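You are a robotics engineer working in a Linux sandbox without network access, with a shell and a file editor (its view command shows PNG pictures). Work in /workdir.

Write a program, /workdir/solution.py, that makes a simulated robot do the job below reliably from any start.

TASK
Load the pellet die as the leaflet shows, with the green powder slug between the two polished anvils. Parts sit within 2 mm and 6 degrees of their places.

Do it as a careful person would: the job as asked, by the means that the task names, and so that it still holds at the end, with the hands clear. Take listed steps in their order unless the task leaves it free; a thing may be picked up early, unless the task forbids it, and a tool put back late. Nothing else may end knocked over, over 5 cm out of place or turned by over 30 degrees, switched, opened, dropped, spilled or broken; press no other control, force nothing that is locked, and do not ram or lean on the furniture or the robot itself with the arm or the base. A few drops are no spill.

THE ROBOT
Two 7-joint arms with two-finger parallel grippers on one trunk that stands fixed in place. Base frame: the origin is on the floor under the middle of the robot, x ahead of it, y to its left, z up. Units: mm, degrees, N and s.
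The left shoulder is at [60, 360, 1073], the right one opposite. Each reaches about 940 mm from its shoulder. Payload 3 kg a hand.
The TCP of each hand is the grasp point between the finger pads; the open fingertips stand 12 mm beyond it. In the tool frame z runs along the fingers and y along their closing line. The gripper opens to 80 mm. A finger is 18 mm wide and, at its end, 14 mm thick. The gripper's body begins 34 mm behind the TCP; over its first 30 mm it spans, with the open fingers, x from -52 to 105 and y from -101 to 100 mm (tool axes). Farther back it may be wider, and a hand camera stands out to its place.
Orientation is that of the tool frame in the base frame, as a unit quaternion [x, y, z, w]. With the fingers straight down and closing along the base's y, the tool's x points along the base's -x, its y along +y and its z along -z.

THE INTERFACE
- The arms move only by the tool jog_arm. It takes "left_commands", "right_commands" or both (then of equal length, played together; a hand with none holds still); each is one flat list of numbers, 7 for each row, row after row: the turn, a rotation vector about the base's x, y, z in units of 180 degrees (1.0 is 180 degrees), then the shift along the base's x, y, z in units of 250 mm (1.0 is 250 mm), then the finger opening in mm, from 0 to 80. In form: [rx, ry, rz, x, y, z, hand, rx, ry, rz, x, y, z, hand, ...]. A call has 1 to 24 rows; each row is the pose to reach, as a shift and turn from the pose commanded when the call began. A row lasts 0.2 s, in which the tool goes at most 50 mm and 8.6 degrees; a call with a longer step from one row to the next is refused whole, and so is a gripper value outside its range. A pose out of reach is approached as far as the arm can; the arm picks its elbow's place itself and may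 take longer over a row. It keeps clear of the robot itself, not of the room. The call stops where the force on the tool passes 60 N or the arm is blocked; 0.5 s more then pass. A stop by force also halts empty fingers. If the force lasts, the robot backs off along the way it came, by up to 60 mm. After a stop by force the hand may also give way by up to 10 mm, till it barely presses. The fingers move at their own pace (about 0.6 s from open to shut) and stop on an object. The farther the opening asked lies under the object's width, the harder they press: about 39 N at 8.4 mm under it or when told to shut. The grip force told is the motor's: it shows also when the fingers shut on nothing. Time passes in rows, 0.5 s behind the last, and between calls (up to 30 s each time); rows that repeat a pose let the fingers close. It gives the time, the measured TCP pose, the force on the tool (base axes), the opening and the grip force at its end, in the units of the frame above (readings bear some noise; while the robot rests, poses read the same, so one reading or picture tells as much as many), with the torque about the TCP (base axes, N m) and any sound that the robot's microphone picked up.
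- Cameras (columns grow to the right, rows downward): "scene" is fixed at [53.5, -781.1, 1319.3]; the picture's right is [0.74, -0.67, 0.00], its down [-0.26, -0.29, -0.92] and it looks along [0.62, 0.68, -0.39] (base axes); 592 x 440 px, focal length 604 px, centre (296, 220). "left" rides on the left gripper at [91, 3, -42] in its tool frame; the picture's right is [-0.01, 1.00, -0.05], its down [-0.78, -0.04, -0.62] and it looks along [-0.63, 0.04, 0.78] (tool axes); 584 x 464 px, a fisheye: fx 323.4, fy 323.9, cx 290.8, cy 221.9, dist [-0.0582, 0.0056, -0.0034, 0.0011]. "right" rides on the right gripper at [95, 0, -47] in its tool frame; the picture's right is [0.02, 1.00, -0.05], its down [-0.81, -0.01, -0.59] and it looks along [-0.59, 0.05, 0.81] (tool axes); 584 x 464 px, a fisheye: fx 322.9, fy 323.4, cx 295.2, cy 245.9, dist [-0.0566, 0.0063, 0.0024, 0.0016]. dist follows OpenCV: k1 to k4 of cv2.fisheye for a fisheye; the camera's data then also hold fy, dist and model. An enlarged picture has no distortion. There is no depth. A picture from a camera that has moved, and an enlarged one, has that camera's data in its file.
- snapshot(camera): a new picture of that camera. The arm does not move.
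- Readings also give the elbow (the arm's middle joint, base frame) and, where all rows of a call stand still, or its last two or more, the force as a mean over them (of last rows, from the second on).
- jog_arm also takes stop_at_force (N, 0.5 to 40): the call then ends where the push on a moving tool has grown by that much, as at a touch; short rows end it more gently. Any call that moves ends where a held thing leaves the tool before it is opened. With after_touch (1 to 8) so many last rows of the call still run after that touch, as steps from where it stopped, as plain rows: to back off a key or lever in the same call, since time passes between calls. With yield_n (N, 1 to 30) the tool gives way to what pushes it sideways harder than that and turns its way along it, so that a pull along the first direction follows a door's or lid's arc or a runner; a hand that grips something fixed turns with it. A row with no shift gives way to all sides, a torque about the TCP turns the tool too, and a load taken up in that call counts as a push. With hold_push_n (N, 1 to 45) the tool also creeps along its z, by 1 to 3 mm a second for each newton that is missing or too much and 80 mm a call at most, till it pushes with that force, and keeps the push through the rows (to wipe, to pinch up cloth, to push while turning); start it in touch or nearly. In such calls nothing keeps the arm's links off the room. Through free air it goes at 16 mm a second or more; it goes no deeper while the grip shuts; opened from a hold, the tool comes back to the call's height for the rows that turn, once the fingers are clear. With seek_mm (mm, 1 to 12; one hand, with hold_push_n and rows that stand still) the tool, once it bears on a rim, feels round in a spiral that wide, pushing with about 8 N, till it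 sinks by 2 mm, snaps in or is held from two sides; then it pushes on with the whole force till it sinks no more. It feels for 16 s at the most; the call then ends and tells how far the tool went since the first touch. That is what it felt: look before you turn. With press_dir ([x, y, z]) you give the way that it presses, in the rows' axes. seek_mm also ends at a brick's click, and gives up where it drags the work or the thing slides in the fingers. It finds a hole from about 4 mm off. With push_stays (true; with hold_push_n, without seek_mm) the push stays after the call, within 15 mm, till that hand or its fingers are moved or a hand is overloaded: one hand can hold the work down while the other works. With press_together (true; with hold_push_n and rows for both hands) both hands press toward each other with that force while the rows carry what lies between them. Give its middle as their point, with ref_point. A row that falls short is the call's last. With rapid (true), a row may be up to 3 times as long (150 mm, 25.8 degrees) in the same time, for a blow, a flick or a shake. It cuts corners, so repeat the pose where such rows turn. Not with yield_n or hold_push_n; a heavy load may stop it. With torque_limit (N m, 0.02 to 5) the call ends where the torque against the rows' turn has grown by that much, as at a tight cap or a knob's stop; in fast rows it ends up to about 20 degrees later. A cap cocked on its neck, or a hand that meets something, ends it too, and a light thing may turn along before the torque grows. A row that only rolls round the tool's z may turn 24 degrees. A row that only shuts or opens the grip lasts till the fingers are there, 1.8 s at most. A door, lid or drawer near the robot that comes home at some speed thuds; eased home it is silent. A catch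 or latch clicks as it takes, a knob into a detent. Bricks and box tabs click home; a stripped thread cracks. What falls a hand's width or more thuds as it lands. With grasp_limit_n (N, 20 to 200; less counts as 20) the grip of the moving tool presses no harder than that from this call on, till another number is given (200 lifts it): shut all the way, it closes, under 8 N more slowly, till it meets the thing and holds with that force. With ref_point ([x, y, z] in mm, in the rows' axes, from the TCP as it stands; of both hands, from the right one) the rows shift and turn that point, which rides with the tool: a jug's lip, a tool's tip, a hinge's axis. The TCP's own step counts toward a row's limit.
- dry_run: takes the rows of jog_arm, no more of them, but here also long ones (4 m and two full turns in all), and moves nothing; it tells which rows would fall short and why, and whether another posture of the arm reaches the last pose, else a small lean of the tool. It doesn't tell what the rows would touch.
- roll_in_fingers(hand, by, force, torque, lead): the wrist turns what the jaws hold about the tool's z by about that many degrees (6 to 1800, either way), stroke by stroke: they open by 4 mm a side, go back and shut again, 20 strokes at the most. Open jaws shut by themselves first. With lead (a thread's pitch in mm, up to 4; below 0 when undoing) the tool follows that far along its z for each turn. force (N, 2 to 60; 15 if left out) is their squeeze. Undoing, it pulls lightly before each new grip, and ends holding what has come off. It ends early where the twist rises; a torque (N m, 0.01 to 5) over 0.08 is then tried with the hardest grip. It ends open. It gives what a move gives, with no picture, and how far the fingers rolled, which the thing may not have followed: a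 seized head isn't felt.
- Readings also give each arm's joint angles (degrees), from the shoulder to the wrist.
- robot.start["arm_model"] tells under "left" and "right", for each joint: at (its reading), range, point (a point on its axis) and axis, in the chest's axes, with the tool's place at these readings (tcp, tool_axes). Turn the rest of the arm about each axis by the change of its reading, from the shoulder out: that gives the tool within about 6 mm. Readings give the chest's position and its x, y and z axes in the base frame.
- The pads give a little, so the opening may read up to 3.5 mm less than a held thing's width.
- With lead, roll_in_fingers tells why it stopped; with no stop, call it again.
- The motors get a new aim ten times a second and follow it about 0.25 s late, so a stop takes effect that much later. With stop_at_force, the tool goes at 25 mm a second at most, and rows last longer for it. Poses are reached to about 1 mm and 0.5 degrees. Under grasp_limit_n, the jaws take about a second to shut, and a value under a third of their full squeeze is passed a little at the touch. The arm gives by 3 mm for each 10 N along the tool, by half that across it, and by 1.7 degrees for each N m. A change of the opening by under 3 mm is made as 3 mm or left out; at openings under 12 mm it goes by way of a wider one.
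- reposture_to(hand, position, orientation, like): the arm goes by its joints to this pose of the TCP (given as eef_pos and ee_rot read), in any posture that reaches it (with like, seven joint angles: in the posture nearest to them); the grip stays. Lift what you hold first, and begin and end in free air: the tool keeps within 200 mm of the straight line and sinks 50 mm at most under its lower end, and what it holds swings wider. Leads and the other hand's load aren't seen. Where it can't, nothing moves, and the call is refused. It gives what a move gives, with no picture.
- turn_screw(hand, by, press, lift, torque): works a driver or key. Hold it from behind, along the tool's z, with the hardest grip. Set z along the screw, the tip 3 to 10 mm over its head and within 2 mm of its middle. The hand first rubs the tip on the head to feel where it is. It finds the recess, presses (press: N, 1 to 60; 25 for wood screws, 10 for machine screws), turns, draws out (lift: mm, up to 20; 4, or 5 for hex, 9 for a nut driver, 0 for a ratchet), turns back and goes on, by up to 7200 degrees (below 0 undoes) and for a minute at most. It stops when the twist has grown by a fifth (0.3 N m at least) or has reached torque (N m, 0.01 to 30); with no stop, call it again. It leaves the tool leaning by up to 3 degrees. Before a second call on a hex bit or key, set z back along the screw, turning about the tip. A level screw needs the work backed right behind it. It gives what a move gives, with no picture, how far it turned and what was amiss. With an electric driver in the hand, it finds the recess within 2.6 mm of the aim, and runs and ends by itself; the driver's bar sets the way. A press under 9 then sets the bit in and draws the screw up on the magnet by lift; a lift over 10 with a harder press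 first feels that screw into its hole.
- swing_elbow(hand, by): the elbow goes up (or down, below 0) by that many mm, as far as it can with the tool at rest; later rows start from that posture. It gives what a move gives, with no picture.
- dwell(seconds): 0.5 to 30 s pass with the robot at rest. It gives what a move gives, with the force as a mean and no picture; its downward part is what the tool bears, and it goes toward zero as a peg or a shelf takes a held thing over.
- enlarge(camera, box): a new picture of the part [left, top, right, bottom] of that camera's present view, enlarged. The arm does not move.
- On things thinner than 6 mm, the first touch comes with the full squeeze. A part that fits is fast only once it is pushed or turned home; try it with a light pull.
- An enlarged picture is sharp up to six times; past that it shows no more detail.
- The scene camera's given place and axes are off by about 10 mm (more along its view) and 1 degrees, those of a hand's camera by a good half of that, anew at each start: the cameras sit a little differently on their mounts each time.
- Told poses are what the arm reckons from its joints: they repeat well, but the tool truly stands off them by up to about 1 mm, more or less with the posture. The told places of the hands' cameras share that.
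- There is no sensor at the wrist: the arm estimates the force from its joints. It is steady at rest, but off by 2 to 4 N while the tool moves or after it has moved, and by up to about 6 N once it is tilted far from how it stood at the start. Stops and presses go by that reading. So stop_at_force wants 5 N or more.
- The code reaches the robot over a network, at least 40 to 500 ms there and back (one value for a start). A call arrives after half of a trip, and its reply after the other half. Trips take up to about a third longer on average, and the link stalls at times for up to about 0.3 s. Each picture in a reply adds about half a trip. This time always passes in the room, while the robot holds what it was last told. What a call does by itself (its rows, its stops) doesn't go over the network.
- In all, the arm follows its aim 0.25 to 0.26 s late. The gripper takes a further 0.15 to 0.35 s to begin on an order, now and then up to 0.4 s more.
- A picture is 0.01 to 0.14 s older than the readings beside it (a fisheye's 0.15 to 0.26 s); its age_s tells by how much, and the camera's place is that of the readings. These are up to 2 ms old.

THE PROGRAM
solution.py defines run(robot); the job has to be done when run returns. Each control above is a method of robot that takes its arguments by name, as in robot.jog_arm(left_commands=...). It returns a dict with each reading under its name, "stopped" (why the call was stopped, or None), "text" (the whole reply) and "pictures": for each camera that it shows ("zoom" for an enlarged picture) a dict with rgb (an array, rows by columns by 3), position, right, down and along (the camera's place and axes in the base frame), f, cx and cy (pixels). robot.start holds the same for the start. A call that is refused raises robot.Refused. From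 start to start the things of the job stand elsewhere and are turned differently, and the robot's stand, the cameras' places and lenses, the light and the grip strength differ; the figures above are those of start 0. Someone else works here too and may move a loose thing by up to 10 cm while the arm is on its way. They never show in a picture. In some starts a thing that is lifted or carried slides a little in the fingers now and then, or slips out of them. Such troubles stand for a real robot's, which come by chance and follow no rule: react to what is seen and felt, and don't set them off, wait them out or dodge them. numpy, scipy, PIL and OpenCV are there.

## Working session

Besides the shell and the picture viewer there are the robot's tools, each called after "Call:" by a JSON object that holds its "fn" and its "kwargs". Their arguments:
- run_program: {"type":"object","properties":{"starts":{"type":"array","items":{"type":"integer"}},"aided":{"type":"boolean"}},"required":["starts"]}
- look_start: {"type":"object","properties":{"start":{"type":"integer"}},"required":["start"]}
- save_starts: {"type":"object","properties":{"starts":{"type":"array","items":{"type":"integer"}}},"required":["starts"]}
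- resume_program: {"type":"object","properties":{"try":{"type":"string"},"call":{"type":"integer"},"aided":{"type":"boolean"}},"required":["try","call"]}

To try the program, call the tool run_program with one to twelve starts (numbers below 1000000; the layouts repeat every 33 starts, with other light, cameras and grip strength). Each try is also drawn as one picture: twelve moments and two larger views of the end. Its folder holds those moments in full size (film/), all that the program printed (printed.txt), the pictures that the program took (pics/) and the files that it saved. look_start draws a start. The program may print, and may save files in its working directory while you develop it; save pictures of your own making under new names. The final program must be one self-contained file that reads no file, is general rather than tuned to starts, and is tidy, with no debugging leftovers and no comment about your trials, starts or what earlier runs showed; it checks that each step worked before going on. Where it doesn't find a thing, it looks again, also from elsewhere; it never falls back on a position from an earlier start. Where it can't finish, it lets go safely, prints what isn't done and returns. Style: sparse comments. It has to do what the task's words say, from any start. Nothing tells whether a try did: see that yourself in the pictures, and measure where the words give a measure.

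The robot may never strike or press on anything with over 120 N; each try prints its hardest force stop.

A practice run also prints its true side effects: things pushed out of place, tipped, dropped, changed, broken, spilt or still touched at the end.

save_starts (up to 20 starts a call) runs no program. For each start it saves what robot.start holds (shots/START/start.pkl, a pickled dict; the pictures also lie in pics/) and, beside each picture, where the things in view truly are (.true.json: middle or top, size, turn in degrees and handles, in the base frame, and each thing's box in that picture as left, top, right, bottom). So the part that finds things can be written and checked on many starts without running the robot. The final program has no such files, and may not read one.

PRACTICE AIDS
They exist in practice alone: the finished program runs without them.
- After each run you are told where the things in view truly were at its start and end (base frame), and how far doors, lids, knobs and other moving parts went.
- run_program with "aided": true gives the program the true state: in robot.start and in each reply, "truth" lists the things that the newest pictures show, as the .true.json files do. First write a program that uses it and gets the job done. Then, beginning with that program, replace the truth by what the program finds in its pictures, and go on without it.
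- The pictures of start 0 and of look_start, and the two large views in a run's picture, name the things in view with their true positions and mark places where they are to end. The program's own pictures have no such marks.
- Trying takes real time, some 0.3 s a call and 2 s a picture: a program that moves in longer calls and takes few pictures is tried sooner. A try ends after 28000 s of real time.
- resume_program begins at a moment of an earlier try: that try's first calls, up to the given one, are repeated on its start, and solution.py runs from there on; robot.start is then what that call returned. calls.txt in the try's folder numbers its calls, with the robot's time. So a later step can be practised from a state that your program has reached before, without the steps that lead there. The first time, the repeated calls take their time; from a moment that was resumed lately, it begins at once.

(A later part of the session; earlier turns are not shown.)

```bash
cd /workdir && cat dev/src/b_vision.py dev/src/c_arm.py
```

```text
class View:
    """A picture without distortion, with its camera's place in the base frame."""

    def __init__(self, rgb, eye, axes, focal, centre):
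        self.rgb, self.eye, self.axes, self.focal, self.centre = rgb, eye, axes, focal, centre
        self.clear = np.zeros(rgb.shape[:2], np.uint8)
        self.clear[4:-4, 4:-4] = 1
        self.tensors = {}

    def project(self, points):
        local = (points - self.eye) @ self.axes
        return self.centre + self.focal * local[..., :2] / np.maximum(local[..., 2:], 1)

    def pixel_size(self, point):
        return (point[:3] - self.eye) @ self.axes[:, 2] / self.focal

    def hide(self, points):
        cv2.fillConvexPoly(self.clear, cv2.convexHull(self.project(points).astype(np.int32)), 0)

    @staticmethod
    def sample(image, pixels):
        table = np.clip(pixels, -9, 9999).astype(np.float32).reshape(-1, pixels.shape[-2], 2)
        return cv2.remap(image, table, None, cv2.INTER_LINEAR).reshape(pixels.shape[:-1] + image.shape[2:])

    def colours(self):
        smooth = cv2.GaussianBlur(self.rgb, (0, 0), 1).astype(np.float32)
        grey, log = smooth.mean(2), np.log(smooth + 4)
        lit = (self.clear > 0) & (grey >= np.percentile(grey[self.clear > 0], 30))
        red, yellow = (d - np.median(d[lit]) for d in (log[..., 0] - log[..., 1], log[..., 1] - log[..., 2]))
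        bright = grey > .4 * np.percentile(grey[lit], 85)
        wood = bright & (red + yellow > .17) & (red > .02) & (red < .28) & (yellow > red - .03) & (yellow < .7)
        masks = {'wood': wood, 'red': (red > .35) & (red > yellow), 'green': (red < -.25) & (red + yellow < .4),
                 'dark': ~bright & (abs(red) < .25), 'steel': (red + yellow < .17) & (abs(red) < .25)}
        return dict({name: mask.astype(np.float32) for name, mask in masks.items()}, grey=grey)

    def normals(self, points, tangents):
        pixels = self.project(points)
        return pixels, unit(self.project(points + .1 * tangents) - pixels)[..., ::-1] * [-1, 1]

    def edges(self, pixels, normals, blur):
        """The contrast across and along the expected edges."""
        if blur not in self.tensors:
            smooth = cv2.GaussianBlur(self.rgb.astype(np.float32), (0, 0), blur)
            gx, gy = (cv2.Sobel(smooth, cv2.CV_32F, a, 1 - a, scale=blur / 8) for a in (1, 0))
            total = np.ones((1, 3), np.float32)
            self.tensors[blur] = cv2.merge([cv2.transform(p, total) for p in (gx * gx, gx * gy, gy * gy)])
        xx, xy, yy = np.moveaxis(self.sample(self.tensors[blur], pixels), -1, 0)
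        nx, ny = np.moveaxis(normals.astype(np.float32), -1, 0)
        across = nx * nx * xx + 2 * nx * ny * xy + ny * ny * yy
        return np.sqrt(abs(across)), np.sqrt(abs(xx + yy - across))

    def match(self, points, tangents, shifts, blur):
        """For each shift of the points, their summed edge evidence and how many of them are in sight."""
        normals, sums = self.normals(points, tangents)[1], []
        for part in np.array_split(shifts, len(shifts) // 2000 + 1):
            pixels = self.project(points + part[:, None])
            across, along = self.edges(pixels, normals, blur)
            edge, seen = np.maximum(across - 1.5 * along, 0), self.sample(self.clear, pixels)
            sums.append([(seen * edge / (edge + 4)).sum(1), seen.sum(1)])
        return np.concatenate(sums, 1)

    def snap(self, points, tangents, reach):
        """Which points are in sight, which have an edge within reach (pixels), and those edges."""
        pixels, normals = self.normals(points, tangents)
        steps = np.arange(-np.ceil(reach) - 1, np.ceil(reach) + 2)
        across, along = self.edges(pixels[:, None] + steps[:, None] * normals[:, None], normals[:, None], 1)
        mid = across[:, 1:-1]
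        peaks = (mid >= across[:, :-2]) & (mid > across[:, 2:]) & (mid > 2) & (mid > 2 * along[:, 1:-1])
        best = (peaks * np.sqrt(mid) * np.exp(-(steps[1:-1] / reach) ** 2)).argmax(1)
        before, peak, after = (across[np.arange(len(best)), best + i] for i in range(3))
        offset = steps[best + 1] + .5 * (before - after) / np.minimum(before - 2 * peak + after, -1e-6)
        seen = self.sample(self.clear, pixels) > 0
        found = seen & peaks.any(1)
        return seen, found, (pixels + offset[:, None] * normals)[found], normals[found]


def mounted(picture, mount):
    """The camera's eye and axes, corrected by the mount's shift and turn."""
    axes = Rotation.from_matrix(np.stack([picture[key] for key in ('right', 'down', 'along')], 1)).as_matrix()
    return picture['position'] + axes @ mount[:3], axes @ cv2.Rodrigues(np.radians(mount[3:]))[0]


def fisheye(lens, rays):
    radial = np.hypot(rays[..., 0], rays[..., 1]) + 1e-9
    angle = np.arctan2(radial, rays[..., 2])
    bent = angle * np.polyval([*lens['dist'][::-1], 1], angle * angle) / radial
    return rays[..., :2] * bent[..., None] * [lens['f'], lens['fy']] + [lens['cx'], lens['cy']]


@functools.lru_cache(None)
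def section(layers):
    """The filled half section of a stack, in tenths of a millimetre."""
    image = np.zeros((1400, 500), np.uint8)
    for name, height in layers:
        polygon = np.round((np.array(PROFILES[name]) + [0, height + 5]) * 160).astype(np.int32)
        cv2.fillPoly(image, [polygon], 1, shift=4)
    return cv2.erode(image, np.ones((3, 3), np.uint8))


class Shape:
    """A stack of (name, height) layers; those before `first` only hide the others."""

    def __init__(self, layers, scale, first=0):
        self.layers, self.scale, self.first = tuple(layers), scale, first

    def outline(self, view, pose, spacing):
        """Points and tangents of the edges that the view can see, in the shape's own axes."""
        eye = (view.eye - pose[:3]) @ attitude(pose) / self.scale
        points, tangents = [], []
        for name, height in self.layers[self.first:]:
            profile = PROFILES[name]
            for (r, z), (next_r, next_z) in zip(profile, profile[1:] + profile[:1]):
                if r > 0:
                    points.append(circle(r, height + z, int(2 * np.pi * r / spacing)))
                    tangents.append(np.cross(UP, points[-1]) / r)
                if 0 < r == next_r and next_z - z > 3:
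                    for side in np.degrees(np.arccos(r / max(r, np.hypot(*eye[:2])))) * np.array([-1, 1]):
                        levels = height + np.arange(z + 1, next_z - .9, spacing / 2)
                        points.append(r * heading(bearing(eye) + side) + levels[:, None] * UP)
                        tangents.append(np.tile(UP, (len(levels), 1)))
        points, tangents = np.concatenate(points), np.concatenate(tangents)
        rays = points[:, None] + np.r_[.3:3:.3, 3:20, 20:130:3][:, None] * unit(eye - points)[:, None]
        column = np.clip(np.round(np.hypot(rays[..., 0], rays[..., 1]) * 10), 0, 499).astype(int)
        row = np.clip(np.round((rays[..., 2] + 5) * 10), 0, 1399).astype(int)
        free = ~section(self.layers)[row, column].any(1)
        free[0] |= not free.any()
        return points[free] * self.scale, tangents[free]

    def search(self, views, pose, shifts, blur, spacing=3):
        """The best of the shifted poses and its score from 0 to 1."""
        turn, sums, count = attitude(pose), 0, 0
        for view in views:
            points, tangents = self.outline(view, pose, spacing)
            sums = sums + view.match(points @ turn.T + pose[:3], tangents @ turn.T, shifts, blur)
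            count += len(points)
        scores = sums[0] / np.maximum(sums[1], .4 * count)
        return pose + np.r_[shifts[scores.argmax()], 0, 0], scores.max()

    def fit(self, views, pose, rise=.6, tip=.01, stretch=1e-5, reaches=(3, 2, 1.5)):
        """The refined pose and the share of the outline that has an edge.

        rise, tip and stretch tell how far the height, the tilt and the scale may well be off.
        """
        prior, slack = np.r_[pose, 1.], np.array([20, 20, rise, tip, tip, stretch])
        state, share = prior.copy(), 0
        for reach in reaches:
            turn, matches, seen_count = attitude(state), [], 0
            for view in views:
                points, tangents = self.outline(view, state, 1.2)
                seen, found, edge, normals = view.snap(state[5] * points @ turn.T + state[:3],
                                                       tangents @ turn.T, reach)
                matches.append((view, points[found], edge, normals))
                seen_count += max(seen.sum(), .3 * len(seen))
            count = sum(len(match[1]) for match in matches)
            share = count / seen_count
            if count < 12:
                return pose, 0

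            def errors(x):
                turned = attitude(x).T * x[5]
                gaps = np.concatenate([((v.project(p @ turned + x[:3]) - e) * n).sum(1) for v, p, e, n in matches])
                soft = np.sign(gaps) * np.sqrt(np.log1p((4 * gaps / reach) ** 2))
                return np.r_[soft * np.sqrt(12 / count), (x - prior) / slack]
            state = state + least_squares(lambda d: errors(state + d), np.zeros(6), method='lm', max_nfev=80).x
        if stretch > 1e-3:
            self.scale *= state[5]
        return state[:5], share

    def locate(self, view, pose, span, rise=.6):
        """Finds the shape in one view, within span of the pose and at about its height."""
        pixel = view.pixel_size(pose)
        coarse, _ = self.search([view], pose, grid((span, span, 0), 3 * pixel), 2.5)
        ray = unit(coarse[:3] - view.eye)
        depths = grid((2.5 * rise / abs(ray[2]),), 5 * pixel) * ray
        fine, _ = self.search([view], coarse, (grid((9 * pixel, 9 * pixel, 0), pixel)[:, None] + depths).reshape(-1, 3), 1)
        return self.fit([view], fine, rise)


class Arm:
    def __init__(self, robot, side):
        self.robot, self.side, self.readings = robot, side, dict(robot.start)
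        self.mount, self.calibrated = np.zeros(6), False
        self.opening = round(self.width)
        self.pose = np.array([0, 0, 0, 180., 0, 0])
        self.pose = self.measured()
        self.lens = robot.start['pictures'].get(side) or robot.snapshot(camera=side)['pictures'][side]
        self.lens_pose = self.pose.copy()

        model = robot.start['arm_model'][side]
        self.shoulder = np.add(model['point'][0], robot.start['chest position'])
        twist = (bearing(np.array(model['tool_axes'][0])) - bearing(np.subtract(model['tcp'], model['point'][0]))) % 360
        ends = twist + np.sign(model['axis'][6][2]) * (np.array(model['range'][6]) - model['at'][6])
        self.twists = np.arange(ends.min() + 12, ends.max() - 11, 8)
        self.rest = np.r_[self.shoulder + [300, 40 * np.sign(self.shoulder[1]), 130], 180, 0, 0]

    @property
    def width(self):
        return self.readings[self.side + '_grip_width']

    @property
    def squeeze(self):
        return self.readings[self.side + '_finger_force']

    def measured(self):
        angles = Rotation.from_quat(self.readings[self.side + '_ee_rot']).as_euler('ZYX', degrees=True)
        angles = self.pose[3:] + wrapped(angles * [1, -1, 1] - [0, 0, 180] - self.pose[3:])
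        return np.r_[self.readings[self.side + '_eef_pos'], angles]

    def from_tool(self, points):
        pose = self.measured()
        return pose[:3] + np.asarray(points) @ orientation(pose).T

    def follow(self, poses, opening=None, **limits):
        """Plays the poses as rows and returns why they were stopped, if they were."""
        if opening is not None:
            self.opening = int(np.clip(round(opening), 0, 80))
        for start in range(0, len(poses), 24):
            part = np.array(poses[start:start + 24])
            turns = Rotation.from_matrix(orientation(part) @ orientation(self.pose).T).as_rotvec() / np.pi
            rows = np.c_[turns, (part[:, :3] - self.pose[:3]) / 250, np.full(len(part), self.opening)]
            reply = self.robot.jog_arm(**{self.side + '_commands': rows.ravel().tolist()}, **limits)
            self.readings.update(reply)
            if reply['stopped']:
                #D say('STOP', reply['stopped'], self.measured(), 'aim', part[-1], reply[self.side + '_ft_force'], self.width, self.squeeze)
                self.pose = part[len(part) // 2]
                self.pose = self.measured()
                return reply['stopped']
            self.pose = part[-1]
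        return None

    def move(self, pose, speed=40, opening=None, rest=0, **limits):
        return self.follow([*path([self.pose, pose], speed)] + [pose] * rest, opening, **limits)

    def grip(self, opening):
        self.follow([self.pose] * 3, opening)

    def settle(self, pose, speed=15):
        """Goes to a pose in free air and takes out what the arm is off by."""
        for _ in range(3):
            if self.move(pose, speed, rest=1):
                continue
            miss = self.measured() - pose
            off = abs(miss) > .7
            if not off.any():
                return
            #D say('settle miss', miss)
            if abs(miss).max() > 12:
                break
            self.pose = pose + off * np.r_[np.round(miss[:3]), miss[3:]]
        if abs(self.measured() - pose).max() > 1.5:
            self.pose = self.measured()
            raise Setback('the hand did not get to its place')

    def camera(self, poses):
        """Where the camera's eye and axes would be at these poses."""
        eye, axes = mounted(self.lens, self.mount)
        turn = orientation(poses) @ orientation(self.lens_pose).T
        return poses[..., :3] + turn @ (eye - self.lens_pose[:3]), turn @ axes

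    def enlarge(self, point, radius):
        eye, axes = self.camera(self.measured())
        rows, columns = self.lens['rgb'].shape[:2]
        half = min(self.lens['f'] * np.arctan(radius / np.linalg.norm(point - eye)), rows / 2 - 1)
        x, y = np.clip(fisheye(self.lens, (point - eye) @ axes), half, [columns - half, rows - half])
        reply = self.robot.enlarge(camera=self.side, box=[int(v) for v in (x - half, y - half, x + half, y + half)])
        self.readings.update(reply)
        picture = reply['pictures']['zoom']
        centre = np.array([picture['cx'], picture['cy']]) - .5
        return View(picture['rgb'], *mounted(picture, self.mount), picture['f'], centre), picture

    def hide_hand(self, view):
        for box, side in itertools.product(FINGER_BOXES, (-1, 1)):
            view.hide(self.from_tool((corners(box) + [0, self.width / 2, 0]) * [1, side, 1]))
        view.hide(self.from_tool(corners([(-32, -104, -36), (18, 104, -34)])))
        #D record(self, view)
        return view

    def zoom(self, point, radius):
        return self.hide_hand(self.enlarge(point[:3], radius)[0])

    def top_view(self, size=900, focal=290):
        """The whole fisheye picture, redrawn as if the camera looked straight down."""
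        reply = self.robot.snapshot(camera=self.side)
        self.readings.update(reply)
        picture = reply['pictures'][self.side]
        eye, axes = mounted(picture, self.mount)
        down = np.diag([1., -1., -1.])
        rays = np.dstack([*np.meshgrid(*[np.arange(size) - size / 2] * 2), np.full((size, size), focal)])
        rays = rays @ down @ axes
        pixels = fisheye(picture, rays) - .5
        view = View(View.sample(picture['rgb'], pixels), eye, down, focal, np.full(2, size / 2))
        inside = (pixels > 3).all(2) & (pixels < np.array(picture['rgb'].shape[1::-1]) - 4).all(2)
        view.clear &= inside & (unit(rays)[..., 2] > .6)
        return self.hide_hand(view)

    def finger_edges(self):
        starts, spans = FINGER_EDGES[:, :1], FINGER_EDGES[:, 1:] - FINGER_EDGES[:, :1]
        points = (starts + np.linspace(.12, .88, 12)[:, None] * spans).reshape(-1, 3) + [0, self.width / 2, 0]
        tangents = np.repeat(unit(spans[:, 0]), 12, 0)
        points, tangents = (np.r_[half, half * [1, -1, 1]] for half in (points, tangents))
        return self.from_tool(points), tangents @ orientation(self.measured()).T

    def calibrate(self):
        """Finds how the camera really sits on the hand from pictures of the fingers."""
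        self.mount = np.zeros(6)
        self.grip(24)
        view, _ = self.enlarge(self.from_tool([0, 0, -6]), 70)
        points, tangents = self.finger_edges()
        for spans, step, blur in (((20, 20, 27), 1.5, 3), ((2, 2, 5), .4, 1.5)):
            shifts = self.mount[:3] + grid(spans, step)
            self.mount[:3] = shifts[view.match(points[::2], tangents[::2], -shifts @ view.axes.T, blur)[0].argmax()]
        shots = [(*self.enlarge(self.from_tool([0, 0, -5]), 38), points, tangents)]
        self.grip(80)
        shots += [(*self.enlarge(self.from_tool([3, y, -4]), 22), *self.finger_edges()) for y in (-51, 51)]

        def errors(mount):
            gaps = []
            for (view, picture, points, _), (_, found, edge, normals) in zip(shots, snaps):
                view.eye, view.axes = mounted(picture, mount)
                gaps.append(((view.project(points[found]) - edge) * normals).sum(1))
            return np.r_[np.concatenate(gaps), mount[3:]]
        for reach in (14, 8, 4, 2.5, 2.5):
            snaps = [view.snap(points, tangents, reach) for view, _, points, tangents in shots]
            self.mount = least_squares(errors, self.mount, loss='cauchy', f_scale=reach / 4).x
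            close = abs(errors(self.mount)) < 1
        self.calibrated = close.sum() > .45 * sum(snap[0].sum() for snap in snaps)
        #D say('mount', self.side, self.mount, close.sum() / sum(snap[0].sum() for snap in snaps))

    def spare_reach(self, poses):
        """How much farther the arm could stretch; negative where a pose is out of reach."""
        along = orientation(poses)[..., 2]
        span = poses[..., :3] - WRIST_BACK * along - self.shoulder
        axial = (span * along).sum(-1)
        radial = np.linalg.norm(span - axial[..., None] * along, axis=-1)
        twist = poses[..., 3] - bearing(poses[..., :3] - self.shoulder)
        turnable = (twist > self.twists[0] - 6) & (twist < self.twists[-1] + 6)
        return np.where(turnable, ARM_LENGTH - np.hypot(axial, radial - WRIST_ASIDE), -1)

    def clearance(self, poses, opening, obstacles):
        """At each pose, the least gap between the hand and the obstacles (x, y, z, radius)."""
        turns = orientation(poses)
        along = turns[..., 2]
        sideways = unit(np.cross(along, self.shoulder - poses[:, :3]))
        wrist = np.stack([np.cross(sideways, along), sideways, along], -1)
        offsets = (obstacles[:, :3] - poses[:, None, :3]).astype(np.float32)
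        gaps = np.inf
        for axes, boxes in ((turns, np.r_[FINGER_BOXES + [0, opening / 2, 0], HAND_BOXES]), (wrist, WRIST_BOXES)):
            x, y, z = np.ascontiguousarray(np.moveaxis(offsets @ axes.astype(np.float32), -1, 0))
            for low, high in boxes.astype(np.float32):
                outside = sum((v - np.clip(v, a, b)) ** 2 for v, a, b in zip((x, abs(y), z), low, high))
                gaps = np.minimum(gaps, outside)
        return (np.sqrt(gaps) - obstacles[:, 3]).min(1, initial=99)


def path(waypoints, speed):
    """Poses along the waypoints, at most speed (mm) and 8 degrees apart."""
    poses = []
    for start, end in zip(waypoints, waypoints[1:]):
        count = np.ceil(max(np.linalg.norm(end[:3] - start[:3]) / speed, np.linalg.norm(end[3:] - start[3:]) / 8))
        poses.extend(np.linspace(start, end, int(count) + 1)[1:])
    return np.array(poses or waypoints[-1:])


def grasp(position, yaw, lean, tips):
    """The hand's pose on an upright part, with the fingers' lowest corner `tips` over its underside."""
    yaw = np.asarray(yaw, float)
    cos, sin, pad = np.cos(np.radians(lean)), np.sin(np.radians(lean)), -lean / 8
    tcp = position[:3] - (pad * cos + 9 * sin) * heading(yaw) + (tips + 12 * cos + 8.5 * abs(sin)) * UP
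    return np.concatenate([tcp, np.stack([yaw, 0 * yaw + lean, 0 * yaw], -1)], -1)
```

```bash
cd /workdir && cat dev/src/d_bench.py dev/src/shim.py dev/build.py dev/see.py
```

```text
class Part:
    def __init__(self, name, pose):
        self.name, self.pose = name, pose


def column(pose, radius, height):
    """An upright cylinder as obstacle points."""
    rims = [circle(radius, z, int(radius) + 4) for z in np.arange(height, 0, -14)]
    points = np.concatenate(rims + [circle(radius / 2, height, 4)]) @ attitude(pose).T + pose[:3]
    return np.c_[points, np.full(len(points), 2.)]


def wood_maps(views, cells):
    pixels = [view.project(cells) for view in views]
    seen = np.array([view.sample(view.clear, p) > 0 for view, p in zip(views, pixels)])
    return np.array([view.sample(view.colours['wood'], p) for view, p in zip(views, pixels)]) * seen, seen


def peaks(cells, scores, count, apart):
    found, scores = [], scores.copy()
    for _ in range(count):
        found.append(cells[scores.argmax()])
        scores[np.linalg.norm((cells - found[-1])[:, :2], axis=1) < apart] = -1
    return found


class Bench:
    """What has been seen of the things on the bench."""

    def __init__(self):
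        self.level, self.scale = BENCH_GUESS, 1.
        self.board = self.board_axes = self.board_size = self.die = None
        self.layers = [('foot', 0)]
        self.parts, self.posts, self.doubts = [], {}, []
        self.leaflet = np.zeros((0, 4))

    def shape(self, name):
        return Shape(self.layers if name == 'foot' else [(name, 0)], self.scale)

    def on_board(self, points, inset=0):
        return (abs((points[..., :3] - self.board) @ self.board_axes)[..., :2] < self.board_size / 2 - inset).all(-1)

    def around_board(self, margin, step):
        """Cells on the board and on the bench around it, each at the height of its surface."""
        cells = grid((*self.board_size / 2 + margin, 0), step) @ self.board_axes.T + self.board
        cells[~self.on_board(cells), 2] = self.level
        return cells

    def post(self, name):
        return self.board + self.board_axes @ self.posts[name]

    def obstacles(self, *without):
        k, clouds = self.scale, [self.leaflet]
        clouds += [column(p.pose, RADIUS[p.name] * k, HEIGHT[p.name] * k) for p in self.parts if p not in without]
        for name in self.posts:
            if not any(np.linalg.norm(p.pose[:2] - self.post(name)[:2]) < 15 for p in without if p != 'die'):
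                clouds.append(column(upright(self.post(name)), RADIUS[name] * .95, PEDESTAL_HEIGHT + 3))
        if self.die is not None and 'die' not in without:
            clouds += [column(upright(self.die[:3] + z * k * UP), RADIUS[name] * k, HEIGHT[name] * k)
                       for name, z in self.layers]
        return np.concatenate(clouds)

    def find_board(self, views):
        step = 2
        cells = grid((450, 600, 0), step).reshape(451, 601, 3) + [620, 0, self.level + BOARD_THICKNESS]
        wood, seen = wood_maps(views, cells)
        mask = (wood.sum(0) > .7 * seen.sum(0)).astype(np.uint8)
        mask = cv2.morphologyEx(mask, cv2.MORPH_OPEN, np.ones((3, 3), np.uint8))
        mask = cv2.morphologyEx(mask, cv2.MORPH_CLOSE, np.ones((5, 5), np.uint8))
        best, most = None, .2
        for contour in cv2.findContours(mask, cv2.RETR_EXTERNAL, cv2.CHAIN_APPROX_SIMPLE)[0]:
            sides = np.sort(cv2.minAreaRect(contour)[1])[::-1] * step
            likeness = cv2.contourArea(contour) * step ** 2 / np.maximum(sides, BOARD_SIZE).prod()
            if likeness > most:
                best, most = contour, likeness
        if best is None:
            return False
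        inside = cells[cv2.drawContours(np.zeros_like(mask), [best], 0, 1, cv2.FILLED) > 0]
        rim = cells[tuple(cv2.convexHull(best)[:, 0, ::-1].T)]
        sides = np.roll(rim, 1, 0) - rim
        angles = np.arange(0, 90, .5)
        yaw = angles[(np.linalg.norm(sides, axis=1) * np.exp(-wrapped(bearing(sides) - angles[:, None], 90) ** 2 / 8)).sum(1).argmax()]
        if np.ptp(inside @ heading(yaw)) < np.ptp(inside @ heading(yaw + 90)):
            yaw += 90
        if self.board_axes is not None and heading(yaw) @ self.board_axes[:, 0] < 0:
            yaw += 180
        axes = np.stack([heading(yaw), heading(yaw + 90), UP], 1)
        low, high = np.percentile(inside @ axes, [1.5, 98.5], axis=0)
        size = (high - low)[:2] / .97
        #D say('board', axes @ (low + high) / 2, yaw, size, most, board_truth())
        if self.posts and abs(size - self.board_size).max() > 12:
            return False
        self.board, self.board_axes, self.board_size = axes @ (low + high) / 2, axes, size
        return True

    def find_level(self, views):
        """The height at which the views agree best on where the wood is."""
        cells = grid((200, 120, 0), 2).reshape(201, 121, 3) @ self.board_axes.T + self.board

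        def disagreement(rise):
            wood, seen = wood_maps(views, cells + rise * UP)
            return wood.std(0)[seen.all(0)].sum() / (1 + wood.mean(0)[seen.all(0)].sum())
        self.level += min(range(-40, 41, 2), key=disagreement)

    def colour_share(self, name, views, positions, pose=np.zeros(5)):
        top = [r for r, z in PROFILES[name] if z == HEIGHT[name]]
        face = circle(32, 20, 8) if name == 'foot' else circle(np.mean(top), HEIGHT[name], 8)
        right = seen = 0
        for view in views:
            pixels = view.project(positions[:, None] + face @ attitude(pose).T * self.scale)
            clear = view.sample(view.clear, pixels)
            right = right + (clear * view.sample(view.colours[COLOUR.get(name, 'steel')], pixels)).sum(1)
            seen = seen + clear.sum(1)
        return right / np.maximum(seen, 3)

    def likely_cells(self, name, views, cells):
        """The cells at which the views show a rim of the part's size and colour."""
        rim = circle(RADIUS[name] - .4, max(z for r, z in PROFILES[name] if r == RADIUS[name]), 20) * self.scale
        edges, seen = sum(view.match(rim + cells.mean(0), unit(np.cross(UP, rim)), cells - cells.mean(0), 1.5)
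                          for view in views)
        scores = edges / (seen + 8)
        best = np.argsort(scores)[-3000:]
        return peaks(cells[best], scores[best] * (.3 + self.colour_share(name, views, cells[best])), 8, 6)

    def weigh(self, name, views, pose, rise):
        """The best fit near the pose and how well the views bear it out."""
        shape = self.shape(name)
        pose, score = shape.search(views, pose, grid((4, 4, rise), 1), 1)
        score *= .3 + .7 * self.colour_share(name, views, pose[None, :3], pose)[0]
        return score * .8 ** sum(np.linalg.norm(pose[:2] - doubt) < 6 for doubt in self.doubts), pose

    def find(self, name, views, cells, rise=2):
        fits = [self.weigh(name, views, upright(cell), rise) for cell in self.likely_cells(name, views, cells)]
        #D say('find', name, np.sort([f[0] for f in fits])[::-1][:4] * 100, err(name, max(fits, key=lambda fit: fit[0])[1], self.scale))
        return max(fits, key=lambda fit: fit[0])

    def find_foot(self, views):
        """Finds the bare foot, whose scale is not known yet."""
        cells, fits = self.around_board(230, 3), []
        cells = cells[~self.on_board(cells, -25)]
        for self.scale in np.arange(.9, 1.12, .04):
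            fits.append((*self.find('foot', views, cells, 5), self.scale))
        score, die, self.scale = max(fits, key=lambda fit: fit[0])
        if score > .2:
            self.die = die
        return score > .2

    def find_die(self, views):
        score, die = self.weigh('foot', views, self.die, 1)
        #D say('weigh die', score, err('foot', die, self.scale))
        if score < .3:
            cells = self.around_board(300, 2)
            score, die = self.find('foot', views, cells[np.linalg.norm((cells - self.die[:3])[:, :2], axis=1) < 140])
        if score > .2:
            self.die = die
        return score > .2

    def find_parts(self, views):
        """Confirms the loose parts where they were and searches for those that are not there."""
        wanted = [step.name for step in STEPS[len(self.layers) - 1:]]
        known, self.parts = self.parts, []
        for part in known:
            score, pose = self.weigh(part.name, views, part.pose, 1)
            #D say('weigh', part.name, score, err(part.name, pose, self.scale))
            if score > .3:
                part.pose = np.r_[pose[:2], part.pose[2:]]
                self.parts.append(part)
                wanted.remove(part.name)
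        for name in sorted(wanted, key=list(PROFILES).index):
            cells = self.around_board(220, 2)
            for other, pose in [('foot', self.die)] + [(part.name, part.pose) for part in self.parts]:
                gap = np.linalg.norm(cells[:, :2] - pose[:2], axis=1) / self.scale
                cells = cells[gap > RADIUS[other] + RADIUS[name] - 3]
            if name in RINGS:
                cells[self.on_board(cells), 2] += PEDESTAL_HEIGHT / 2
            for area in (self.on_board(cells), ~self.on_board(cells)):
                score, pose = self.find(name, views, cells[area], 6 if name in RINGS else 2)
                if score > .3:
                    self.parts.append(Part(name, pose))
                    if name in RINGS and name not in self.posts:
                        self.posts[name] = (pose[:3] - self.board) @ self.board_axes * [1, 1, 0]
                    break

    def find_leaflet(self, views):
        """Fits the end of the leaflet's easel that is next to the die, by its bright edges."""
        outward = self.board_axes[:, 0] * np.sign((self.die[:3] - self.board) @ self.board_axes[:, 0])
        run = np.linspace(.06, .94, 8)[:, None]
        edges = np.concatenate([run * [LEAFLET_DEPTH, 0, 0], run * LEAFLET_TOP * .45, run * [0, 70, 0],
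                                run[::2] * [0, 40, 0] + [LEAFLET_DEPTH, 0, 0]]) + 2 * UP
        inward = np.repeat([[0, 1, 0], [0, 1, 0], [.6, 0, .8], [-1, 0, 0]], [8, 8, 8, 4], 0)

        def best_fit(yaws, side, cells, gap):
            fits = []
            for yaw in yaws:
                axes, sums, count = np.stack([heading(yaw + 90 * side), heading(yaw), UP]), 0, 0
                for view in views:
                    pixels = [view.project(cells[:, None] + (edges + way * inward) @ axes) for way in (gap, -gap)]
                    inner, outer = (view.sample(view.colours['grey'], p) for p in pixels)
                    seen = view.sample(view.clear, pixels[0]) * view.sample(view.clear, pixels[1])
                    sums = sums + (seen * np.clip(5 * (inner - outer) / (inner + outer + 20), -.3, 1)).sum(1)
                    count = count + seen.sum(1)
                scores = sums / (count + 15)
                fits.append((scores.max(), yaw, side, cells[scores.argmax()], axes))
            return max(fits, key=lambda fit: fit[0])
        cells = grid((120, 220, 0), 5) @ self.board_axes.T + self.die[:3] + 150 * outward
        rough = [best_fit(bearing(outward) + np.arange(-27, 28, 3), side, cells, 5) for side in (-1, 1)]
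        fine = [best_fit(yaw + np.arange(-3, 3.1, .5), side, corner + grid((7, 7, 0), 1), 2)
                for _, yaw, side, corner, _ in rough]
        score, _, _, corner, axes = max(fine, key=lambda fit: fit[0])
        #D say('leaflet', [f[0] for f in fine], corner + np.array([96.5, 210, 0]) @ axes, bearing(axes[1]), leaflet_truth())
        if score > .35:
            slope = np.linspace(0, 1, 41)[:, None] * LEAFLET_TOP
            panel = [slope] + [slope[i % 2::2] + [0, y, 0] for i, y in enumerate((15, 30, 50, 75, 100, 130, 160))]
            strut = np.linspace([LEAFLET_DEPTH, 60, 0], .7 * LEAFLET_TOP + [0, 60, 0], 12)
            points = np.concatenate(panel + [strut, (strut + [0, 60, 0]) / 2]) @ axes + corner
            self.leaflet = np.c_[points, np.full(len(points), 7.)]
        return score > .35




import pickle as _pk, time as _tm, traceback as _tb
np.set_printoptions(precision=1, suppress=True, linewidth=200)
_S = dict(f=None, job=None, truth=[], views=[], n=0, seen={})
_NM = {'foot': 'die foot', 'barrel': 'die barrel', 'anvil': 'polished anvil', 'slug': 'green powder slug', 'plunger': 'long plunger', 'large ring': 'large seal ring', 'small ring': 'small seal ring'}
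def _fmt(x):
    if isinstance(x, (float, np.floating)): return '%.3g' % x if abs(x) < 10 else '%.1f' % x
    if isinstance(x, (list, tuple)): return '[' + ' '.join(map(_fmt, x)) + ']'
    if isinstance(x, np.ndarray): return '[' + ' '.join('%.1f' % v for v in x.ravel()) + ']'
    return str(x)[:70]
def say(*x):
    j = _S['job']; t = max(a.readings['time_s'] for a in j.arms) if j else 0
    print('%.0f #%d' % (t, len(_S['views']) - 1), *map(_fmt, x), file=_S['f'], flush=True)
def record(arm, view):
    _S['truth'] = arm.readings.get('truth', [])
    for t in _S['truth']: _S['seen'][t['name']] = t
    view.rec = dict(jpg=cv2.imencode('.png', view.rgb)[1], clear=cv2.imencode('.png', view.clear)[1], eye=view.eye, axes=view.axes, focal=view.focal, centre=view.centre, truth=_S['truth'], pose=arm.measured(), side=arm.side, marks=[], n=len(_S['job'].bench.layers), k=_S['job'].bench.scale, fits=[])
    _S['views'].append(view.rec)
def mark(view, shape, pose):
    if hasattr(view, 'rec'):
        p = shape.outline(view, pose, 2)[0]; view.rec['marks'].append(view.project(p @ attitude(pose).T + pose[:3])); view.rec['fits'].append((shape.layers, shape.first, pose))
def err(name, pose, k):
    T = [t for t in _S['truth'] if t['name'] == _NM[name]] or [t for v in _S['views'][-3:] for t in v['truth'] if t['name'] == _NM[name]]
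    if not T: return ''
    c = pose[:3] + attitude(pose) @ UP * HEIGHT[name] * k / 2
    def cen(t): return np.array(t['centre']) + (8.6 * k * heading(t['yaw'] - 90) if name == 'foot' else 0)
    t = min(T, key=lambda t: np.linalg.norm(cen(t) - c)); return 'ERR' + _fmt(c - cen(t)) + (' tilt %d' % t['tilt'] if t['tilt'] else '') + (' yaw %d' % t['yaw'] if name in RINGS else '')
def _t(n): t = _S['seen'].get(n); return t and [t['centre'], t['yaw'], t['size'][:2], t['tilt']]
def board_truth(): return _t('die parts board')
def leaflet_truth(): return _t('die leaflet')
def k_truth(): t = _S['seen'].get('die foot'); return t and t['size'][0] / 80
def debug_run(robot):
    _S['f'] = open('out.txt', 'w')
    try:
        _S['job'] = Job(robot); (globals().get('experiment') or Job.run)(_S['job'])
    except Exception:
        _tb.print_exc(file=_S['f']); _S['f'].flush(); print(_tb.format_exc()[-400:])
    finally:
        say('cpu', _tm.process_time()); _pk.dump(_S['views'], open('views.pkl', 'wb'))
import sys,re,glob
src=''.join(open(f).read() for f in sorted(glob.glob('/workdir/dev/src/?_*.py')))
dbg=re.sub(r'(?m)^(\s*)#D ',r'\1',src)+open('/workdir/dev/src/shim.py').read()
open('/workdir/dev/lib.py','w').write(dbg)
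if sys.argv[1:2]==['final']: out=re.sub(r'(?m)^ *#D .*\n','',src)
else: out=dbg+''.join(open(f).read() for f in sys.argv[1:])
compile(out,'solution.py','exec'); open('/workdir/solution.py','w').write(out); print(out.count('\n'),'lines')
import sys,pickle,cv2,numpy as np; sys.path.insert(0,'/workdir/dev')
from mont import mont
# see.py cols scale run:idx,idx ...
ims=[]
for a in sys.argv[3:]:
    r,sel=a.split(':'); L=pickle.load(open(f'/workdir/runs/{r}/views.pkl','rb'))
    idx=[i for i,v in enumerate(L) if v['marks']] if sel=='m' else [j for s in sel.split(',') for j in (range(int(s.split('-')[0]),int(s.split('-')[1])+1) if '-' in s else [int(s)])]
    for i in idx:
        v=L[i]; im=cv2.imdecode(v['jpg'],1)[...,::-1].copy(); c=cv2.imdecode(v['clear'],0); cv2.drawContours(im,cv2.findContours(c,cv2.RETR_LIST,cv2.CHAIN_APPROX_SIMPLE)[0],-1,(255,128,0),1)
        for m,col in zip(v['marks'],[(0,255,255),(0,255,0),(255,0,255)]*9):
            for q in m:
                if abs(q).max()<5000: cv2.circle(im,tuple(np.round(q*16).astype(int)),14,col,-1,cv2.LINE_AA,4)
        im=cv2.resize(im,(584,584),interpolation=cv2.INTER_AREA) if float(sys.argv[2])<=1 else im
        cv2.putText(im,f"{r[-2:]}:{i}",(4,30),0,1.1,(0,255,255),2); ims.append(im)
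cv2.imwrite('/workdir/dev/m1.png',mont(ims,int(sys.argv[1]),min(1,float(sys.argv[2])))); print(len(ims))
```

```bash
cd /workdir && sed -n 1,260p dev/src/e_job.py
```

```text
Plan = namedtuple('Plan', 'cost arm part lean pick_yaw place_yaw spot')


def shortfall(margin, wanted):
    """A cost that grows as a margin shrinks and is endless once it is used up."""
    return np.where(margin > 0, np.clip(1 - margin / wanted, 0, 1) ** 2, np.inf)


class Job:
    def __init__(self, robot):
        self.robot, self.bench = robot, Bench()
        self.arms = [Arm(robot, side) for side in ('left', 'right')]
        self.arm = None
        self.load = self.offset = self.source = None

    # Moving about

    def free(self, waypoints, obstacles):
        poses = path(waypoints, 12)
        if (self.arm.spare_reach(poses) < 2).any():
            return -99
        gap = self.arm.clearance(poses, self.arm.opening, obstacles).min()
        if self.load:
            name, k = self.load.name, self.bench.scale
            apart = obstacles[:, :3] - (poses[:, :3] + orientation(poses) @ self.offset)[:, None]
            beside = np.linalg.norm(apart[..., :2], axis=-1) - RADIUS[name] * k
            level = abs(apart[..., 2] - HEIGHT[name] * k / 2) - HEIGHT[name] * k / 2 - 4 * (name in RINGS)
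            gap = min(gap, (np.maximum(beside, level) - obstacles[:, 3]).min(initial=99))
        return gap

    def route(self, start, goal):
        """The lowest simple way to the goal that keeps clear of everything."""
        obstacles, best = self.bench.obstacles(*[self.load] * bool(self.load)), (-9, None)
        wanted = min(7, *(self.free([pose], obstacles) - .5 for pose in (start, goal)))
        inward = unit((self.arm.shoulder - goal[:3]) * [1, 1, 0])
        middle = start[:3] if self.bench.board is None else self.bench.board
        vias = [goal[:3] + unit((start - goal)[:3] * [1, 1, 0]) * min(75, np.linalg.norm((start - goal)[:2])),
                goal[:3], start[:3], (start + goal)[:3] / 2, middle, middle + 120 * inward, self.arm.rest[:3]]
        for via, height, turn in itertools.product(vias, (0, 70, 105, 140, 190, 330), range(3)):
            low = max(start[2], self.bench.level + height)
            high = max(goal[2], low)
            waypoints = [start, np.r_[start[:2], low, start[3:]],
                         np.r_[via[:2], low, (goal if turn == 0 else start)[3:]],
                         np.r_[via[:2], high, (start if turn == 1 else goal)[3:]],
                         np.r_[goal[:2], high, goal[3:]], goal]
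            gap = self.free(waypoints, obstacles)
            if gap > best[0]:
                best = gap, waypoints
            if gap >= max(wanted, 0):
                break
        #D say('route', start, goal, 'gap', best[0], wanted, via, height, turn)
        if best[0] < -1:
            raise Setback('there is no free way for the hand')
        return best[1]

    def travel(self, goal, waypoints=None):
        for _ in range(4):
            why = self.arm.follow(path(waypoints or self.route(self.arm.pose, goal), 30 if self.load else 45))
            if not why:
                return self.arm.settle(goal)
            if not self.load or 'left the tool' not in why:
                break
            self.check_load()
            waypoints = None
        raise Setback('the hand was stopped on its way')

    def use(self, arm):
        if arm is not self.arm:
            self.arm, = (other for other in self.arms if other is not arm)
            self.travel(self.arm.rest)
            self.arm = arm
        for turn in (-40, 40, -80, 0):
            if not arm.calibrated:
                arm.calibrate()
            if arm.calibrated:
                return
            self.travel(arm.rest + [100, 0, 0, turn, 0, 0])
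        raise Setback('the hand camera could not be calibrated')

    # Looking

    def look_at(self, spot, height=215, turn=0):
        """A top view of the spot, taken across the board if the arm can."""
        arm, bench = self.arm, self.bench
        inward = unit((arm.shoulder - spot[:3]) * [1, 1, 0])
        pulls, yaws = (a.ravel() for a in np.meshgrid(np.arange(0, 330, 25), bearing(-inward) + arm.twists[::2]))
        positions = (spot[:3] + pulls[:, None] * inward + 35 * heading(yaws)) * [1, 1, 0] + (bench.level + height) * UP
        poses = np.c_[positions, yaws, np.zeros((len(yaws), 2))]
        if self.load:
            poses[:, 4] = arm.pose[4]
        askew = abs(wrapped(yaws - bearing(bench.board_axes[:, 1]) - turn, 180))
        cost = pulls / 50 + askew / 25 + abs(wrapped(yaws - bearing(inward))) / 120 + abs(yaws - arm.pose[3]) / 500
        cost += shortfall(arm.spare_reach(poses) - 5, 10)
        cost += 3 * shortfall(arm.clearance(poses, arm.opening, bench.obstacles()) - 5, 15)
        self.travel(poses[cost.argmin()])
        return arm.top_view()

    def look_over_board(self, turn=0):
        along = self.bench.board_axes[:, 0]
        along = along * np.sign((self.arm.pose[:3] - self.bench.board) @ along + 1e-6)
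        return [self.look_at(self.bench.board + way * along, turn=turn) for way in (70, -70)]

    def beside_die(self):
        bench = self.bench
        along = bench.board_axes[:, 0]
        return bench.die[:3] + 80 * along * np.sign((bench.board - bench.die[:3]) @ along)

    def explore(self, turn):
        """Finds the board, the foot, the parts' scale and the leaflet."""
        bench = self.bench
        self.use(self.arms[0])
        arm = self.arm
        for x, y in ((560, 150), (400, 0), (600, -50), (560, 330)):
            self.travel(np.array([x, y, BENCH_GUESS + 350, 180., 0, 0]))
            if bench.find_board([arm.top_view()]):
                break
        else:
            raise Setback('the parts board was not found')
        bench.find_board([self.look_at(bench.board, 320, turn)])
        views = self.look_over_board(turn)
        bench.find_level(views)
        if not (bench.find_board(views) and bench.find_foot(views)):
            raise Setback('the die foot was not found')
        zooms = []
        for spot, height in ((self.beside_die(), 215), ((bench.board + bench.die[:3]) / 2, 130), (bench.board, 215)):
            views.append(self.look_at(spot, height, turn))
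            zooms.append(arm.zoom(bench.die[:3] + 20 * UP, 55))
            if not len(bench.leaflet):
                bench.find_leaflet(views[-1:])
        foot = bench.shape('foot')
        die, _ = foot.fit(views, bench.die, rise=5, stretch=.03)
        die, share = foot.fit(zooms, die, rise=5, stretch=.03, reaches=(5, 4, 3, 2, 2))
        #D say('foot', die, share, foot.scale, err('foot', die, foot.scale), 'level', bench.level, k_truth())
        if share < .4:
            bench.die = None
            raise Setback('the die foot was not seen clearly')
        bench.die, bench.scale, bench.level = die, foot.scale, die[2]

    def survey(self, name, turn):
        """Looks where everything stands now, and farther afield if a part of this name is missing."""
        bench = self.bench
        needed = sum(step.name == name for step in STEPS[len(bench.layers) - 1:])
        self.arm.opening = 80
        views = self.look_over_board(turn)
        bench.find_board(views)
        across = bench.board_axes[:, 1]
        for spot in (None, self.beside_die(), bench.board + 90 * across, bench.board - 90 * across):
            if spot is not None:
                views.append(self.look_at(spot, turn=turn))
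            if bench.find_die(views):
                bench.find_parts(views)
                if sum(part.name == name for part in bench.parts) == needed:
                    return
        raise Setback(f'the {name} or the die was not found')

    def inspect(self, part, span=8):
        """Measures a loose part from close by."""
        shape, k = self.bench.shape(part.name), self.bench.scale
        size = np.hypot(RADIUS[part.name], HEIGHT[part.name] / 2) * k
        view = self.arm.zoom(part.pose[:3] + HEIGHT[part.name] * k / 2 * UP, size + 14)
        if part.name in RINGS:
            pose, share = self.ring_pose(part.name, view, part.pose, span, 1)
        else:
            pose, share = shape.locate(view, part.pose, span)
        colour = self.bench.colour_share(part.name, [view], pose[None, :3], pose)[0]
        #D say('inspect', part.name, pose, 'share', share, 'colour', colour, 'moved', pose[:3] - part.pose[:3], err(part.name, pose, k)); mark(view, shape, pose)
        if share < .4:
            self.bench.doubts.append(part.pose[:2])
            raise Setback(f'the {part.name} is not where it was seen')
        part.pose = pose

    def ring_pose(self, name, view, pose, span, rise):
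        """A ring may lie or hang askew, so several tilts are tried."""
        shape, fits = self.bench.shape(name), []
        for lean in (pose[3:], (0, 0), *(20 * heading(np.arange(0, 360, 60))[:, :2])):
            start, _ = shape.search([view], np.r_[pose[:3], lean], grid((span, span, 0), .7), 3)
            start, _ = shape.fit([view], start, rise, 20, reaches=(8, 5))
            fits.append(shape.fit([view], start, rise, 10, reaches=(3, 2)))
            if fits[-1][1] > .65:
                break
        return max(fits, key=lambda fit: fit[1])

    def footing(self, name, pose):
        """The point of a part that is aimed: its underside, or for a ring where that would be if level."""
        return pose[:3] + (attitude(pose) @ UP - UP) * HEIGHT[name] * self.bench.scale / 2 * (name in RINGS)

    def check_load(self, view=None):
        """Measures where the carried part sits in the fingers and hides it in the view."""
        arm, name, k = self.arm, self.load.name, self.bench.scale
        shape, pose = self.bench.shape(name), upright(arm.from_tool(self.offset))
        if view is None:
            view = arm.zoom(pose[:3] + HEIGHT[name] * k / 2 * UP, np.hypot(RADIUS[name], HEIGHT[name] / 2) * k + 14)
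        if name in RINGS:
            found, share = self.ring_pose(name, view, pose, 4, 2)
            held = np.linalg.norm(self.footing(name, found) - pose[:3]) < 5
        else:
            slides = grid((4, 0, 8), 2 * view.pixel_size(pose)) @ orientation(arm.pose * [0, 0, 0, 1, 0, 0]).T - 5 * UP
            found, share = shape.fit([view], pose, 1, .5)
            if share < .6:
                other = shape.fit([view], shape.search([view], pose, slides, 1.5)[0], 1, 1)
                found, share = max((found, share), other, key=lambda fit: fit[1])
            held = arm.squeeze > 4 and arm.width > 2 * RADIUS[name] * k - 3.5
        #D say('load', name, 'share', share, held, 'moved', found - pose, arm.width, arm.squeeze, err(name, found, k)); mark(view, shape, found)
        if not held or (name in RINGS and share < .35):
            self.bench.parts.remove(self.load)
            self.load = None
            raise Setback(f'the {name} slipped out of the fingers')
        if share > .35:
            hand = arm.measured()
            self.offset = (self.footing(name, found) - hand[:3]) @ orientation(hand)
            pose = found
        rims = [circle(RADIUS[name] * k + .5, z * k, 24) for z in (0, HEIGHT[name])]
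        view.hide(np.concatenate(rims) @ attitude(pose).T + pose[:3])

    # Planning

    def options(self, arm, step, lean, position, rises, obstacles):
        """For each yaw, the cost of working at these heights over a place."""
        k, gentle = self.bench.scale, step.name in RINGS
        yaws = bearing(position[:3] - arm.shoulder) + arm.twists
        poses = grasp(position, yaws, lean, step.tips * k) + np.reshape(rises, (-1, 1, 1)) * RISE
        cost = 2 * shortfall(arm.spare_reach(poses).min(0) - 6, 25)
        if np.isfinite(cost).any():
            obstacles = obstacles[np.linalg.norm(obstacles[:, :2] - position[:2], axis=1) < 300]
            gaps = arm.clearance(poses.reshape(-1, 6), 2 * RADIUS[step.name] * k + 10, obstacles)
            cost += 6 * shortfall(gaps.reshape(len(rises), -1).min(0), 14 if gentle else 10)
            target = position[:3] + (rises[0] + HEIGHT[step.name] * k / 2) * UP
            sight = unit(arm.camera(poses[-1])[0] - target)
            ahead = np.maximum((obstacles[:, :3] - target) @ sight.T, 0)
            aside = np.linalg.norm(obstacles[:, None, :3] - target - ahead[..., None] * sight, axis=-1)
            cost += 3 * shortfall(aside.min(0, initial=99) + .1, RADIUS[step.name] + 3)
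        return yaws, cost

    def place_options(self, arm, step, lean, part, spot):
        bench = self.bench
        if spot is None:
            rises = np.linspace(step.release, step.hover, 3) * bench.scale
            return self.options(arm, step, lean, bench.die, rises, bench.obstacles(part, 'die'))
        return self.options(arm, step, lean, spot, (0, self.headroom(step)), bench.obstacles(part))

    def headroom(self, step):
        return (HEIGHT[step.name] - step.tips) * self.bench.scale + 22

    def plans(self, step, part, position, spot=None):
        """Ways of carrying a part from the position to the die, or to a spot on the board."""
        gentle = step.name in RINGS
        for arm, lean in itertools.product(self.arms, LEANS):
            pick_yaws, pick = self.place_options(arm, step, lean, part, position)
            if gentle:
                pick = np.lib.stride_tricks.sliding_window_view(np.pad(pick, 1, constant_values=np.inf), 3).mean(1)
                slant = np.radians(pick_yaws - bearing(part.pose[3:]))
                pick += min(tilt(part.pose) / 4, 8) * np.cos(slant) ** 2
            place_yaws, place = self.place_options(arm, step, lean, part, spot)
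            cost = pick[:, None] + place + abs(pick_yaws[:, None] - place_yaws) / (100 if gentle else 250)
            cost += (lean / (10 if lean < 0 else 14)) ** 2 * (2 if gentle else 1) + .7 * (arm is not self.arm)
            i, j = np.unravel_index(cost.argmin(), cost.shape)
            yield Plan(cost[i, j], arm, part, lean, pick_yaws[i], place_yaws[j], spot)

    def plan(self, step):
        """The best way to the die; if that is poor, to a free spot from which there is a better one."""
```

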